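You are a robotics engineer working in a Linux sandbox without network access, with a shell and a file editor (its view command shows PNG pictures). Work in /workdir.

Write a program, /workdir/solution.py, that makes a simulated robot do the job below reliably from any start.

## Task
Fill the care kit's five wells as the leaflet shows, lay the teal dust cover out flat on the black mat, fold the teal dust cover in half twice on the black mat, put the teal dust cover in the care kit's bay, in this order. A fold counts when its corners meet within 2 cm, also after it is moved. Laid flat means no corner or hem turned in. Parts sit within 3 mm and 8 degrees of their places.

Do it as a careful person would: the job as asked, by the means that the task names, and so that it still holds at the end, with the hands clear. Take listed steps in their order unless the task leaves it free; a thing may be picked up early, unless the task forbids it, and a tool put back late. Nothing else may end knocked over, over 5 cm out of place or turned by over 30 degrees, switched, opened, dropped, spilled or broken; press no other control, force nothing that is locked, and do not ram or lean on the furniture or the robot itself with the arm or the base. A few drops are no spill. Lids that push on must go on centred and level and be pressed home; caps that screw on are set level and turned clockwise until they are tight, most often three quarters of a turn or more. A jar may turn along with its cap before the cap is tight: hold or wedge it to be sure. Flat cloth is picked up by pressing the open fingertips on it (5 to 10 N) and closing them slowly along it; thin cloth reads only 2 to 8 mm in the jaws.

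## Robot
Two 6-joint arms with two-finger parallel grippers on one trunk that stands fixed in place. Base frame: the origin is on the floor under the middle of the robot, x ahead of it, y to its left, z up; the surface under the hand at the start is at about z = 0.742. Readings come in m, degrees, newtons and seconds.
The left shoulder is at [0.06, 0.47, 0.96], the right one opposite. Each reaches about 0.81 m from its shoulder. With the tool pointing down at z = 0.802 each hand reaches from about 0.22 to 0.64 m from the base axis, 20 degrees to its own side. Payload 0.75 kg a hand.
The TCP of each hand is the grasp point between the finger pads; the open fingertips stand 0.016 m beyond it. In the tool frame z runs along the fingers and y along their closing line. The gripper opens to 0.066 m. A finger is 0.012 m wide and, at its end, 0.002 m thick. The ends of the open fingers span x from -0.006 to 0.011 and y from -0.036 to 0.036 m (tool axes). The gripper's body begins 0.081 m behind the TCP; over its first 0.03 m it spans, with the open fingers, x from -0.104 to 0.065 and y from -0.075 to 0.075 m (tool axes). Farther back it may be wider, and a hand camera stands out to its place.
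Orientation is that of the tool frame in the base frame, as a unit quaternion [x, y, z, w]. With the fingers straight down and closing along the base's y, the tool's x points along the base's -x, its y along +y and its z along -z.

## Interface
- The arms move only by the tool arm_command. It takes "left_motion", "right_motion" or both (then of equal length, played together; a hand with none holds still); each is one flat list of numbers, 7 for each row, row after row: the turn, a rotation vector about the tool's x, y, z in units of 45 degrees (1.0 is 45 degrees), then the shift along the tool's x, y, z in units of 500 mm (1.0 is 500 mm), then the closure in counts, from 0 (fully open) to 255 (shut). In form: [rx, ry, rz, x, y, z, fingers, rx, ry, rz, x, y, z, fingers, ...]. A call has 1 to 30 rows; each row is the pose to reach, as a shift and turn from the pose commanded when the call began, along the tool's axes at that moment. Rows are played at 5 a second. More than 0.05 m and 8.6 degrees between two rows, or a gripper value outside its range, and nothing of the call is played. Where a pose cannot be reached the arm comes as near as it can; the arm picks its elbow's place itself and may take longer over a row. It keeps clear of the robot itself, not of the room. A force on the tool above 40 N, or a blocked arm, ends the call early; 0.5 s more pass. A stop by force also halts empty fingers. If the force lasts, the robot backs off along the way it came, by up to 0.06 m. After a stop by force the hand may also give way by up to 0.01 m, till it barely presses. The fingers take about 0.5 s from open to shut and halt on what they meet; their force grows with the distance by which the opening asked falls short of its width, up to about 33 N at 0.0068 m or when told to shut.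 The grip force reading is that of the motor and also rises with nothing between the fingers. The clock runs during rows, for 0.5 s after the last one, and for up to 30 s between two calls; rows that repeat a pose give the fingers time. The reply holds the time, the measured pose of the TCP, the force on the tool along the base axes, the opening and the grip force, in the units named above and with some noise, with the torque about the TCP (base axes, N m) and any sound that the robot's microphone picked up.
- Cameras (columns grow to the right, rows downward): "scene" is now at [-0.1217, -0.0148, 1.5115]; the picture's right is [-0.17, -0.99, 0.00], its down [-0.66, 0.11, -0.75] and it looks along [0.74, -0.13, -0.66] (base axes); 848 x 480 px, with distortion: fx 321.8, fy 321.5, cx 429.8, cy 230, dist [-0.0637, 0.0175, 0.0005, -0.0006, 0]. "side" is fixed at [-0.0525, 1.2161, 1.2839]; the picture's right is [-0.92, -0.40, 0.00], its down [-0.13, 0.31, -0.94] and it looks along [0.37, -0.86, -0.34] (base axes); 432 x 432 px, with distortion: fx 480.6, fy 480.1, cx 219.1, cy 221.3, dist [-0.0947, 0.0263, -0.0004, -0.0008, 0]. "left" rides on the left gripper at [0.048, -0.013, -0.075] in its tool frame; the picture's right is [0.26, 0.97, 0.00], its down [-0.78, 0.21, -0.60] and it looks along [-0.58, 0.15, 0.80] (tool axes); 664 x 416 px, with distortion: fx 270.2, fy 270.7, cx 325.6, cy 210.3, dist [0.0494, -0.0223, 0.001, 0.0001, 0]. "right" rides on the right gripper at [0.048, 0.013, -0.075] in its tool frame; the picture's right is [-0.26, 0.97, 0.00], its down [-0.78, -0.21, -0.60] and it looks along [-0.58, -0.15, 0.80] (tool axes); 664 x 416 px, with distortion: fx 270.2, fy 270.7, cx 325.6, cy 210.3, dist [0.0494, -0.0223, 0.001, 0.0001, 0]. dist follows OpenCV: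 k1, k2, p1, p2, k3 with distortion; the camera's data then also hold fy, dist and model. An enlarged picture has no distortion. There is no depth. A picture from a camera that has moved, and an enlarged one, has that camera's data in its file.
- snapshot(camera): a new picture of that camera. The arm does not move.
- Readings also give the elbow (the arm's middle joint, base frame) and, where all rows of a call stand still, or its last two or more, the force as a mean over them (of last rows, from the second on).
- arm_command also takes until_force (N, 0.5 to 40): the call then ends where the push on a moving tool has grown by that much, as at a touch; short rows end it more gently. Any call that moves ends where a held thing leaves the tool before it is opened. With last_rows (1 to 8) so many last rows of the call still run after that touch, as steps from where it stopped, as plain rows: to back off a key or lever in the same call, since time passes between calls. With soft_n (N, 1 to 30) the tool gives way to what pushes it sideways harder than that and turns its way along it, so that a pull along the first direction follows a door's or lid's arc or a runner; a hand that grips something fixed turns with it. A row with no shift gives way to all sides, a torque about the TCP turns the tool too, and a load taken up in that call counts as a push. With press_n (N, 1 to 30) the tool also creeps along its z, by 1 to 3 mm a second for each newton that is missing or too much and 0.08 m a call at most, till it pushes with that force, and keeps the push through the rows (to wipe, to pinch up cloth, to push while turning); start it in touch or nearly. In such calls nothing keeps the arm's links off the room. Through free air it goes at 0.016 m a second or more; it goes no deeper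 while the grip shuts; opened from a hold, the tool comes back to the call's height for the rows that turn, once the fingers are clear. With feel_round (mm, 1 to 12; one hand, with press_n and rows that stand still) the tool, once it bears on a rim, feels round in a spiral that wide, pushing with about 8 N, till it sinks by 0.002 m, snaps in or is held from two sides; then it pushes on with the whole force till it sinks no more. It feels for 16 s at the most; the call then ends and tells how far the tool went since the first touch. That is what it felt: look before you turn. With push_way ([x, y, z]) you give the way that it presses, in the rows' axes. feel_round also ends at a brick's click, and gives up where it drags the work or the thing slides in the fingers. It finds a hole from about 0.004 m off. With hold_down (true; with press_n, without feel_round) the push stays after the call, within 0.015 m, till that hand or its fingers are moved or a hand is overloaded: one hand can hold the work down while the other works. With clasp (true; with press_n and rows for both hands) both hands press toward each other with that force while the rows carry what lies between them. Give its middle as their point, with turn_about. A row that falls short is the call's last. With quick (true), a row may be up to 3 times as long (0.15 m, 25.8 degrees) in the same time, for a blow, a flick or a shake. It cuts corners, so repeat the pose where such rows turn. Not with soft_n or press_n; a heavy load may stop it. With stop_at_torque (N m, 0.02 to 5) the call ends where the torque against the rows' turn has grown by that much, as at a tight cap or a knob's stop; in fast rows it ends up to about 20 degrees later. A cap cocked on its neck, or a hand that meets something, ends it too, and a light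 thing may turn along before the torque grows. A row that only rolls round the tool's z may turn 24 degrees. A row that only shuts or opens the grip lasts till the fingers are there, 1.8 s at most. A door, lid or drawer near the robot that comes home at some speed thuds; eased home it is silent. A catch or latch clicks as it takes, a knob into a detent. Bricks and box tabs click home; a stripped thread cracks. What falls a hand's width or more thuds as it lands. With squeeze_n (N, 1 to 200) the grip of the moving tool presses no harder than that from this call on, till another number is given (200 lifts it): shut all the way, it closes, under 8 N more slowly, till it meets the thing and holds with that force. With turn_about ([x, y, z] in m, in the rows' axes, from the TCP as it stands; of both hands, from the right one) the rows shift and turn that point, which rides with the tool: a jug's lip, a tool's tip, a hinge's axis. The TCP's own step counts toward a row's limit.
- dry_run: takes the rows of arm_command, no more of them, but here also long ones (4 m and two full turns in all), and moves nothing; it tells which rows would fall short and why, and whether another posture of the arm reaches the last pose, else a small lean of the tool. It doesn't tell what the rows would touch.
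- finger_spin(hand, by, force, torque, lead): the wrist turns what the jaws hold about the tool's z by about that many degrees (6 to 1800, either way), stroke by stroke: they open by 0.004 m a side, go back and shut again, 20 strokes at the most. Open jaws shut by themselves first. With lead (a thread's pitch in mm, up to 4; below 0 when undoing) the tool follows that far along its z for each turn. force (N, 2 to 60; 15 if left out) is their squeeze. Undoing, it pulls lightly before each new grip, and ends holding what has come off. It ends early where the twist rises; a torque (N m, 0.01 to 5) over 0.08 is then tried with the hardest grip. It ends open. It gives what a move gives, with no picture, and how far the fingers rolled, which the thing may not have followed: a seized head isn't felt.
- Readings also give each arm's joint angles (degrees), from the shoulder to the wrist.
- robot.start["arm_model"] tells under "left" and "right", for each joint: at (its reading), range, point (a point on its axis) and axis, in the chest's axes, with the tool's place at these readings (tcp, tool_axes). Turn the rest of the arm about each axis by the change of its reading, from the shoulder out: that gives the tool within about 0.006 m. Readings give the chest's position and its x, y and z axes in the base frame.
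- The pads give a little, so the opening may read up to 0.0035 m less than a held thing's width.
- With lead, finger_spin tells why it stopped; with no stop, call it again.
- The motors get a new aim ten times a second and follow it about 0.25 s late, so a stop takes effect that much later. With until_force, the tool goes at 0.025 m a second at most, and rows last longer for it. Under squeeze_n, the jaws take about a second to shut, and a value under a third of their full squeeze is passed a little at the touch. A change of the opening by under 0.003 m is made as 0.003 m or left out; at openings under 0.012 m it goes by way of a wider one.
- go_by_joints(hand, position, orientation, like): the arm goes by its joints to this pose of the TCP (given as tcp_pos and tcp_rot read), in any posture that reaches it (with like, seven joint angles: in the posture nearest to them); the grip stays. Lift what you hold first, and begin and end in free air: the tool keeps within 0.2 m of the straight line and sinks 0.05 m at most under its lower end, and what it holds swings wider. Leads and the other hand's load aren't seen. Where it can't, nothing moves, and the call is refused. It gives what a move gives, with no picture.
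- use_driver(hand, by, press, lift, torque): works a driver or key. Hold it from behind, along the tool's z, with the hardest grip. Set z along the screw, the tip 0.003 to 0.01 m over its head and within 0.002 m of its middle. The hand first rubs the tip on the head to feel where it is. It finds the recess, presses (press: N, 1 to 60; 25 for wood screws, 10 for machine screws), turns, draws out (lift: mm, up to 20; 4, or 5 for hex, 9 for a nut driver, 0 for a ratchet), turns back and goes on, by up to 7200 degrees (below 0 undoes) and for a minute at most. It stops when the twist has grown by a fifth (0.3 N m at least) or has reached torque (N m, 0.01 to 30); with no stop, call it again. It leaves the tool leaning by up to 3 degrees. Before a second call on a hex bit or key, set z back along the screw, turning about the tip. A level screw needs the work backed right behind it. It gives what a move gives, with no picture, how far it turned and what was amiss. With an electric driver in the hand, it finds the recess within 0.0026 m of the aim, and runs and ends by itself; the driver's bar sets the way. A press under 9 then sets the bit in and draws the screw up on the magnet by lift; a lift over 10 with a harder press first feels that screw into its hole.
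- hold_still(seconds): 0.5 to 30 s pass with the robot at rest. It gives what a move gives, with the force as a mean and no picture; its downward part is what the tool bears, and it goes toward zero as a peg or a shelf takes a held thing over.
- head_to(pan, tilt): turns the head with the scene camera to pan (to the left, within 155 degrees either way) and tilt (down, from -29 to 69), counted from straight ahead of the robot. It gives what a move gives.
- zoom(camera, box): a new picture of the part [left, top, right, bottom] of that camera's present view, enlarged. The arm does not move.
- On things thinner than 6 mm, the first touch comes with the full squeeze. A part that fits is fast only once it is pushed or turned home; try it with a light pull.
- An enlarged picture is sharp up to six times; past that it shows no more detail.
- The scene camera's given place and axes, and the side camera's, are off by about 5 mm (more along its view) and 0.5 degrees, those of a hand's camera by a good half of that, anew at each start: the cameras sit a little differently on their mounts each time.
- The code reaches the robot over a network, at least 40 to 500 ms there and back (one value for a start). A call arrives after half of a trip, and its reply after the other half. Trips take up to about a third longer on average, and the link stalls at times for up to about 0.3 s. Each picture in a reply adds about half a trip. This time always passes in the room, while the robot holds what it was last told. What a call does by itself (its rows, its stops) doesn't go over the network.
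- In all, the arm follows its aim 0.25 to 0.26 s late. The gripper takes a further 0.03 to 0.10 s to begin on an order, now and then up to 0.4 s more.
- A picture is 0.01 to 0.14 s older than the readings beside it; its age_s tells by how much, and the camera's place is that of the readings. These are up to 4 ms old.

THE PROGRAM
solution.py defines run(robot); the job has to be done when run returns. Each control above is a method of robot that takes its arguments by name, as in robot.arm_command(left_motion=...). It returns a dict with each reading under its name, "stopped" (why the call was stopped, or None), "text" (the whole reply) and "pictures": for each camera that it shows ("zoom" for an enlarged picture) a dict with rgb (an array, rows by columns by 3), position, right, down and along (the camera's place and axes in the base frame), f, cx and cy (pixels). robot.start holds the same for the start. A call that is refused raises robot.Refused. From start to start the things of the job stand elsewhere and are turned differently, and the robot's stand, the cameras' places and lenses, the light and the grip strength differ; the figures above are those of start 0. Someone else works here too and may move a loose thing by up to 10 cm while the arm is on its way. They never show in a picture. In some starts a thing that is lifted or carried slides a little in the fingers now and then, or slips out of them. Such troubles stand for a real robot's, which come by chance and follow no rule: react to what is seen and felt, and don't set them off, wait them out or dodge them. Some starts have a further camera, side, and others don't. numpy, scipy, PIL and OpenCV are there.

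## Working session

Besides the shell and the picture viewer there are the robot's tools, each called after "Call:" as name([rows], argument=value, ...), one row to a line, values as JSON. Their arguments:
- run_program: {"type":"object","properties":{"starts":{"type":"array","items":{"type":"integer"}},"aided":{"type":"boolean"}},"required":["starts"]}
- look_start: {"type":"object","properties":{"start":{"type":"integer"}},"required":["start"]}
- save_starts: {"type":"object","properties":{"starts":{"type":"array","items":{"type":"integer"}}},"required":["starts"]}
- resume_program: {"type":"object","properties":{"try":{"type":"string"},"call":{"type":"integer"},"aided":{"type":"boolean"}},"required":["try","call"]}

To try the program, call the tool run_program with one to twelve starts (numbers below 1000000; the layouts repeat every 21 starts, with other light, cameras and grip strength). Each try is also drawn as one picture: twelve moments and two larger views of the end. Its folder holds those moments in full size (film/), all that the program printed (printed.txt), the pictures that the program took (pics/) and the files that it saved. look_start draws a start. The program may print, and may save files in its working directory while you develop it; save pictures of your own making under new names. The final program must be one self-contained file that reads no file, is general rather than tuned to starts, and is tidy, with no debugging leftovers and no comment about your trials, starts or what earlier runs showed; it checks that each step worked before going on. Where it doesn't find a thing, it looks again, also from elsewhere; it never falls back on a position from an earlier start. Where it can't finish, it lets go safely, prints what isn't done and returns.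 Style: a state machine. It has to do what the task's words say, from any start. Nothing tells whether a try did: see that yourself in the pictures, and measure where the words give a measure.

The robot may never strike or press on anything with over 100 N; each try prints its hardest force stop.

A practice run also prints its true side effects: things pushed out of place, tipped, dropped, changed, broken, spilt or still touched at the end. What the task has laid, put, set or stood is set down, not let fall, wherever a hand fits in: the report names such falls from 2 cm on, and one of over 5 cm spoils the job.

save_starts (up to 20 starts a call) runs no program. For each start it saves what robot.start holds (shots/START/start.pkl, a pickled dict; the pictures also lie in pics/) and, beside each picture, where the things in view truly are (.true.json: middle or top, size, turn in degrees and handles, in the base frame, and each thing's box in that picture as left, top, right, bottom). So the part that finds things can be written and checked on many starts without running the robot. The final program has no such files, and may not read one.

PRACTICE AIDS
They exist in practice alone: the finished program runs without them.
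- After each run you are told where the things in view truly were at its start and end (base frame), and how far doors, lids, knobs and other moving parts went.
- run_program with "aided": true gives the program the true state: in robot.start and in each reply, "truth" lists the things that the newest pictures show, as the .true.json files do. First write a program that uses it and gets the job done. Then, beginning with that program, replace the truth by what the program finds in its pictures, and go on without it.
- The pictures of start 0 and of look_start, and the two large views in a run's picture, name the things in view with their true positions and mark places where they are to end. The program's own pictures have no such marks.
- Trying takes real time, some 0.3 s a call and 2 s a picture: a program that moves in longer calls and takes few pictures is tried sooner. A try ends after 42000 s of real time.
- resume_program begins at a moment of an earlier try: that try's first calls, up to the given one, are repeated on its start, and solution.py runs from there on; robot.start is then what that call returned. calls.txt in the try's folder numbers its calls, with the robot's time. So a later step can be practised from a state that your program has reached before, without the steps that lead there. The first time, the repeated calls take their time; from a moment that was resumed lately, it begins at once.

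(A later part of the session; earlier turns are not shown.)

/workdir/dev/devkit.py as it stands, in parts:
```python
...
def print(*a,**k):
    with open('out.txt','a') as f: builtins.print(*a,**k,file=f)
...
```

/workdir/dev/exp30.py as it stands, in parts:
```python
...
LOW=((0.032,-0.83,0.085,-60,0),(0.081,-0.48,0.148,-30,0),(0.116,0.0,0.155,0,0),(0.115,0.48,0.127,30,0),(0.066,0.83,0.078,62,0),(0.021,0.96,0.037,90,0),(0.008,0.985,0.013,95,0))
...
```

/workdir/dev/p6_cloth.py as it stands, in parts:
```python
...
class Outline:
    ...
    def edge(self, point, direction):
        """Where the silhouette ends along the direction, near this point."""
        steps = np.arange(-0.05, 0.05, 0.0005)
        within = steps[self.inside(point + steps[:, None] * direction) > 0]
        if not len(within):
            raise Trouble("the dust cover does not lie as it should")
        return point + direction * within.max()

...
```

View /workdir/pics/a.png

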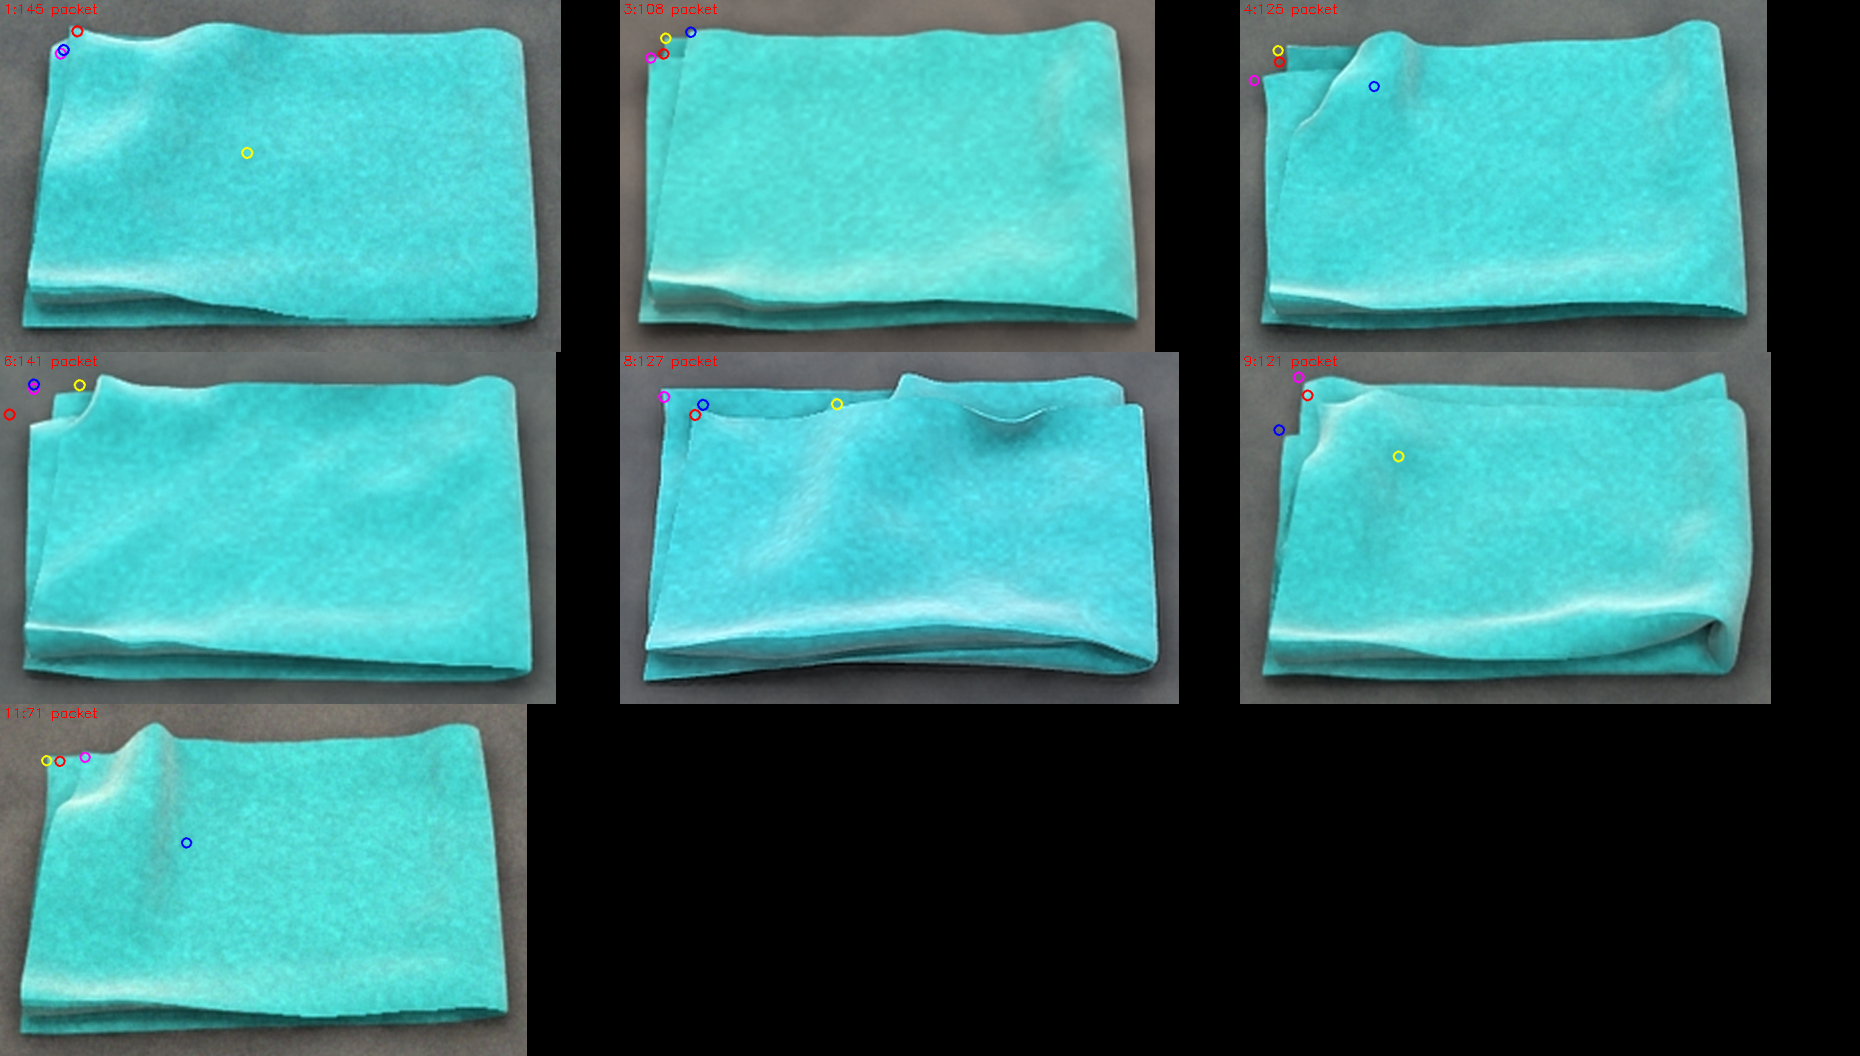

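```bash
cd /workdir; python3 -c "
import cv2,numpy as np
a=cv2.imread('start0/pics/000_side.png'); b=cv2.imread('start0/pics/000_scene.png'); import glob
f=sorted(glob.glob('runs/064_start3/film/*')); print(f)
c=cv2.imread(f[5]); a=cv2.resize(a,None,fx=480/a.shape[0],fy=480/a.shape[0]); b=cv2.resize(b,None,fx=480/b.shape[0],fy=480/b.shape[0]); c=cv2.resize(c,None,fx=480/c.shape[0],fy=480/c.shape[0])
cv2.imwrite('pics/a.png',np.hstack([a,b,c]))"
```

```text
['runs/064_start3/film/00_0s.png', 'runs/064_start3/film/01_9s.png', 'runs/064_start3/film/02_29s.png', 'runs/064_start3/film/03_49s.png', 'runs/064_start3/film/04_67s.png', 'runs/064_start3/film/05_87s.png', 'runs/064_start3/film/06_112s.png', 'runs/064_start3/film/07_135s.png', 'runs/064_start3/film/08_162s.png', 'runs/064_start3/film/09_190s.png', 'runs/064_start3/film/10_231s.png', 'runs/064_start3/film/11_270s.png']
```

View /workdir/pics/a.png

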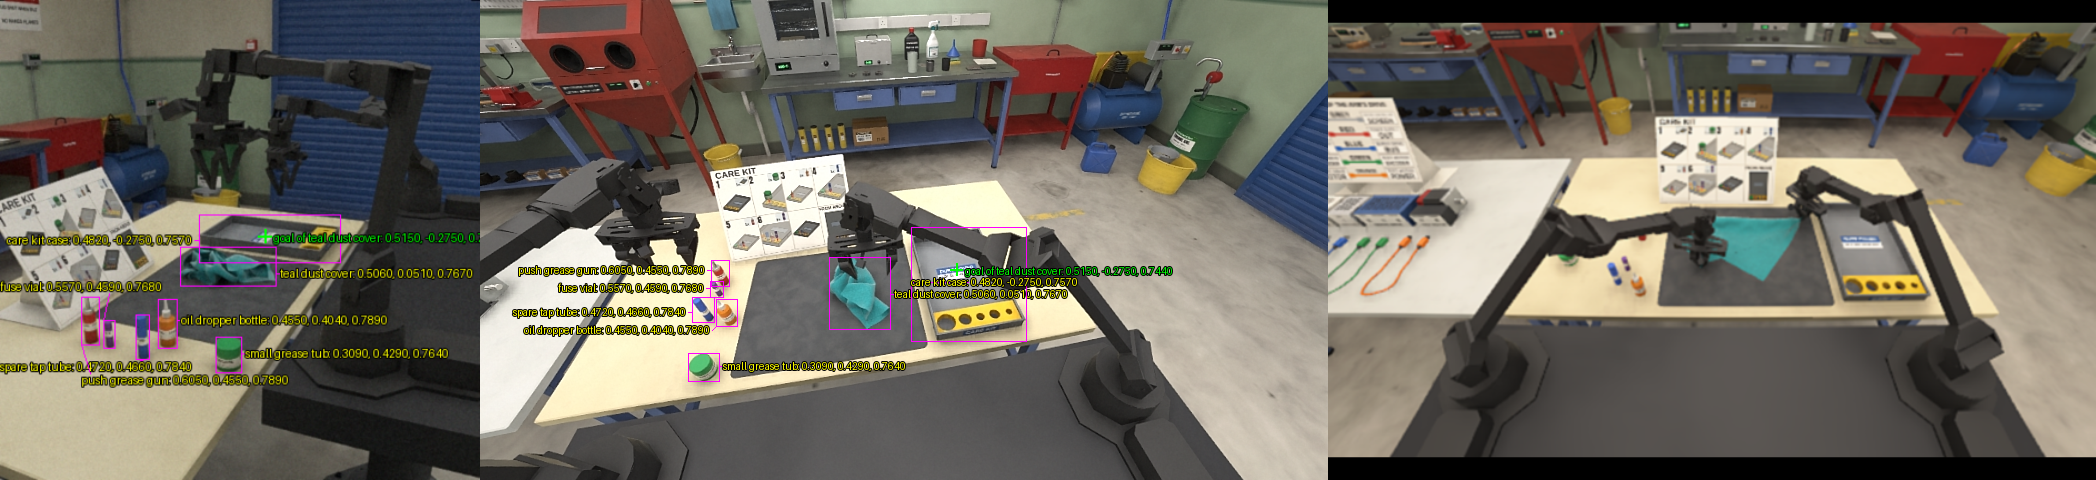

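```bash
cd /workdir
for d in runs/039_start* runs/059* runs/060* runs/061*; do echo "## $d"; grep -hE "^G (strip|rough|one held)|JIB" $d/out.txt | cut -c1-150; done; sed -n 1,40p dev/exp30.py | cut -c1-220; for s in 1 3 4 6 8 9 11; do grep -hE "^G (half|hanging)" runs/064_start$s/out.txt | head -2| cut -c1-130; done
```

```text
## runs/039_start0
G strip     n127 t334 top 0.759 rel [[22, 215, 6], [-14, 219, 3], [-1, -214, 5], [-5, -221, 17]] max 440 plan 440 sides [ 36 433  14 437] w [49.8, 50.
G rough     n139 t366 top 0.775 rel [[12, 1, 4], [-5, 2, 10], [-4, 2, 3], [-4, -6, 7]] max 18 plan 17 sides [18  7  9 18] w [45.1, 50.4]
## runs/039_start1
## runs/039_start10
G strip     n68 t164 top 0.762 rel [[5, 218, 1], [-3, 219, 19], [-1, -216, 19], [-2, -220, 1]] max 439 plan 439 sides [ 20 435  18 438] w [49.6, 49.6]
G rough     n79 t196 top 0.770 rel [[0, 14, 1], [-3, 12, 11], [-14, 2, 10], [17, -28, 10]] max 47 plan 46 sides [11 16 43 47] w [49.6, 45.6]
## runs/039_start13
G strip     n92 t234 top 0.766 rel [[2, -220, 5], [-8, -213, 24], [4, 218, 15], [3, 216, 10]] max 438 plan 438 sides [ 23 431   5 436] w [49.9, 50.4]
G rough     n104 t265 top 0.769 rel [[-2, -25, 1], [-1, -21, 13], [-5, 10, 6], [9, 35, 1]] max 61 plan 61 sides [13 32 29 61] w [44.7, 50.4]
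## runs/039_start2
G strip     n88 t216 top 0.759 rel [[1, -215, 2], [-2, -210, 16], [7, 220, 17], [-7, 204, 1]] max 435 plan 435 sides [ 15 430  27 419] w [50.5, 50.0]
G rough     n100 t248 top 0.774 rel [[19, -7, 6], [-5, -16, 6], [-2, 17, 16], [-13, 5, 1]] max 35 plan 34 sides [26 35 22 35] w [50.5, 45.0]
## runs/039_start4
## runs/039_start5
## runs/039_start7
## runs/039_start8
## runs/059_start2
  JIB tip [  9 198  12] corners [[154, 206, 16], [152, 201, 8], [149, 215, 15], [135, 196, 1]]
G rough     n99 t256 top 0.758 rel [[7, 1, 16], [5, -3, 8], [1, 11, 16], [-12, -8, 1]] max 27 plan 23 sides [ 9 17 27 26] w [50.0, 45.0]
## runs/060_start10
  JIB tip [  8 200  17] corners [[141, 212, 1], [110, 207, 18], [124, 174, 9], [140, 200, 25]]
G rough     n73 t198 top 0.775 rel [[11, 14, 1], [-18, 9, 19], [-3, -22, 9], [11, 1, 25]] max 39 plan 39 sides [34 36 31 27] w [49.6, 44.5]
## runs/061_start13
  JIB tip [  9 198  11] corners [[144, 189, 6], [135, 149, 4], [154, 205, 2], [121, 209, 1]]
G rough     n111 t302 top 0.768 rel [[7, -1, 7], [-3, -38, 4], [12, 19, 2], [-16, 21, 2]] max 60 plan 60 sides [39 59 28 32] w [50.2, 44.7]
def wide(job,tag):
    C=own(job.rig.robot); m=C.mean(0); keep(job,job.rig.enlarge(np.vstack([m+[.06,.07,.03],m+[-.2,.07,0],m+[.06,-.25,.03],m+[-.2,-.25,0]])),tag); gaps(job,tag)
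LOW=((0.032,-0.83,0.085,-60,0),(0.081,-0.48,0.148,-30,0),(0.116,0.0,0.155,0,0),(0.115,0.48,0.127,30,0),(0.066,0.83,0.078,62,0),(0.021,0.96,0.037,90,0),(0.008,0.985,0.013,95,0))
def turn(self,steps,speed=.085):
    rig,arm=self.rig,self.rig['right']
    start,goal=arm.tip[:2],rig['left'].tip[:2]
    let_go(rig,{'left':way(180)},.05); self.park(['left'])
    middle,along=(start+goal)/2,(goal-start)/2; across=-normal_of(unit(along))
    carry(rig,{'right':[leaned(arm,at(middle+out*across+share*along,MAT_Z+rise),attitude(heading(across)+swing,tilt),.585) for out,share,rise,swing,tilt in steps]},speed)
    hook('jib',self,middle,across,along)
    let_go(rig,{'right':-across},.045); self.frame=middle,across,unit(along)
    self.park(); wide(self,'rough'); ckpt(self,state='sweep'); print('CKPT',rig.robot.n)
def sweep(self,h,xs=(.11,.115),opening=.05,name='left'):
    rig,arm=self.rig,self.rig[name]; O,ex,ey=self.frame
    def P(x,y,z): return leaned(arm,at(O+x*ex+y*ey,MAT_Z+z),attitude(heading(-ey)),.58)
    def Q(x,y,z):
        for tilt in range(0,70,2):
            p=tip_pose(at(O+x*ex+y*ey,MAT_Z+z),attitude(heading(-ey),tilt))
            if arm.stretch(*p)<.582: return p
        return P(x,y,z)
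    travel(rig,{name:Q(xs[0],.03,.06)},self.blocks,opening,.84)
    rig.move({name:[Q(xs[0],.04,h+.004)]},.06)
    rig.move({name:[Q(np.interp(y,[.04,.24],xs),y,h) for y in(.07,.11,.15,.19,.245)]},.05)
    print('tip',arm.tip,lean(rig,name)); rig.move({name:[Q(xs[1],.26,.07)]},.08); self.park(); wide(self,'swept')
def run(robot):
    global JOB
    spy,job,rig=quick_setup(robot); JOB=job; rig.look('scene'); PICS.clear()
    import traceback
    try:
        if job.kw['state']=='fold_twice': turn(job,LOW)
        sweep(job,.016)
    except Exception: print(traceback.format_exc())
G half      n120 t284 top 0.859 rel [[-94, -217, 2], [88, -214, 11], [96, 215, 1], [-91, 216, 11]] max 471 plan 471 sides [181 428
G hanging   n122 t287 top 0.922 rel [[-6, -220, 23], [21, -206, 26], [1, 214, 25], [-15, 212, 23]] max 434 plan 434 sides [ 31 420
G half      n91 t192 top 0.861 rel [[-87, 218, 2], [89, 216, 4], [90, -216, 1], [-92, -218, 1]] max 469 plan 469 sides [176 431 18
G hanging   n93 t196 top 0.923 rel [[-12, 214, 24], [14, 216, 30], [5, -216, 23], [-6, -214, 22]] max 431 plan 431 sides [ 27 431 
G half      n104 t271 top 0.855 rel [[-89, 219, 1], [93, 212, 20], [92, -216, 1], [-95, -215, 1]] max 471 plan 471 sides [183 428 
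G hanging   n106 t275 top 0.918 rel [[-4, 216, 19], [17, 212, 38], [-5, -214, 20], [-7, -212, 20]] max 430 plan 430 sides [ 29 427
G half      n114 t285 top 0.856 rel [[91, -220, 6], [-94, -216, 1], [-92, 219, 1], [96, 217, 1]] max 476 plan 476 sides [185 435 1
G hanging   n116 t288 top 0.920 rel [[12, -217, 30], [2, -214, 29], [-12, 214, 22], [-2, 216, 23]] max 432 plan 432 sides [ 10 428
G half      n98 t246 top 0.855 rel [[-108, -217, 2], [85, -219, 9], [104, 216, 2], [-80, 220, 3]] max 482 plan 482 sides [193 435 
G hanging   n100 t250 top 0.918 rel [[-10, -225, 35], [14, -209, 9], [7, 223, 23], [-11, 212, 19]] max 449 plan 448 sides [ 39 432
G half      n96 t253 top 0.858 rel [[-119, -206, 1], [59, -224, 1], [122, 203, 1], [-61, 227, 1]] max 475 plan 475 sides [179 432 
G hanging   n98 t256 top 0.922 rel [[-5, -214, 23], [12, -216, 27], [-1, 213, 7], [-6, 218, 41]] max 435 plan 434 sides [ 18 430  
G half      n54 t116 top 0.858 rel [[91, 209, 1], [-79, 223, 2], [-98, -214, 1], [86, -217, 2]] max 470 plan 470 sides [172 437 18
G hanging   n56 t120 top 0.922 rel [[2, 211, 27], [1, 218, 24], [-8, -216, 21], [6, -214, 26]] max 434 plan 434 sides [  8 434  15
```

```bash
cd /workdir; ls dev; wc -l dev/p*.py dev/devkit.py
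```

```text
004_start0.pkl
004_start3.pkl
a1.py
a2.py
a3.py
a4.py
a5.py
a6.py
a7.py
b1.py
b10.py
b11.py
b12.py
b13.py
b14.py
b2.py
b3.py
b4.py
b5.py
b6.py
b7.py
b8.py
b9.py
cache
crop.py
devkit.py
drawc.py
dry.py
edge0.py
exp1.py
exp10.py
exp11.py
exp12.py
exp13.py
exp14.py
exp15.py
exp16.py
exp17.py
exp18.py
exp19.py
exp2.py
exp20.py
exp21.py
exp22.py
exp23.py
exp24.py
exp25.py
exp26.py
exp27.py
exp28.py
exp29.py
exp3.py
exp30.py
exp31.py
exp32.py
exp4.py
exp5.py
exp6.py
exp7.py
exp8.py
exp9.py
expa.py
flat.py
kin0.py
lib0.py
mk.sh
mock.py
mock10.py
mock13.py
mock15.py
mock23.py
mock32.py
mock8.py
mock9.py
off.py
old
p1_base.py
p2_arm.py
p3_survey.py
p4_plan.py
p5_items.py
p6_cloth.py
p7_moves.py
p7_pinch.py
p8_job.py
p8b.txt
pk.py
post.sh
run10.py
run8.py
run9.py
t.py
view.py
vis0.py
   167 dev/p1_base.py
   324 dev/p2_arm.py
   181 dev/p3_survey.py
   138 dev/p4_plan.py
   238 dev/p5_items.py
   157 dev/p6_cloth.py
   119 dev/p7_moves.py
   201 dev/p7_pinch.py
   644 dev/p8_job.py
    12 dev/pk.py
   163 dev/devkit.py
  2344 total
```

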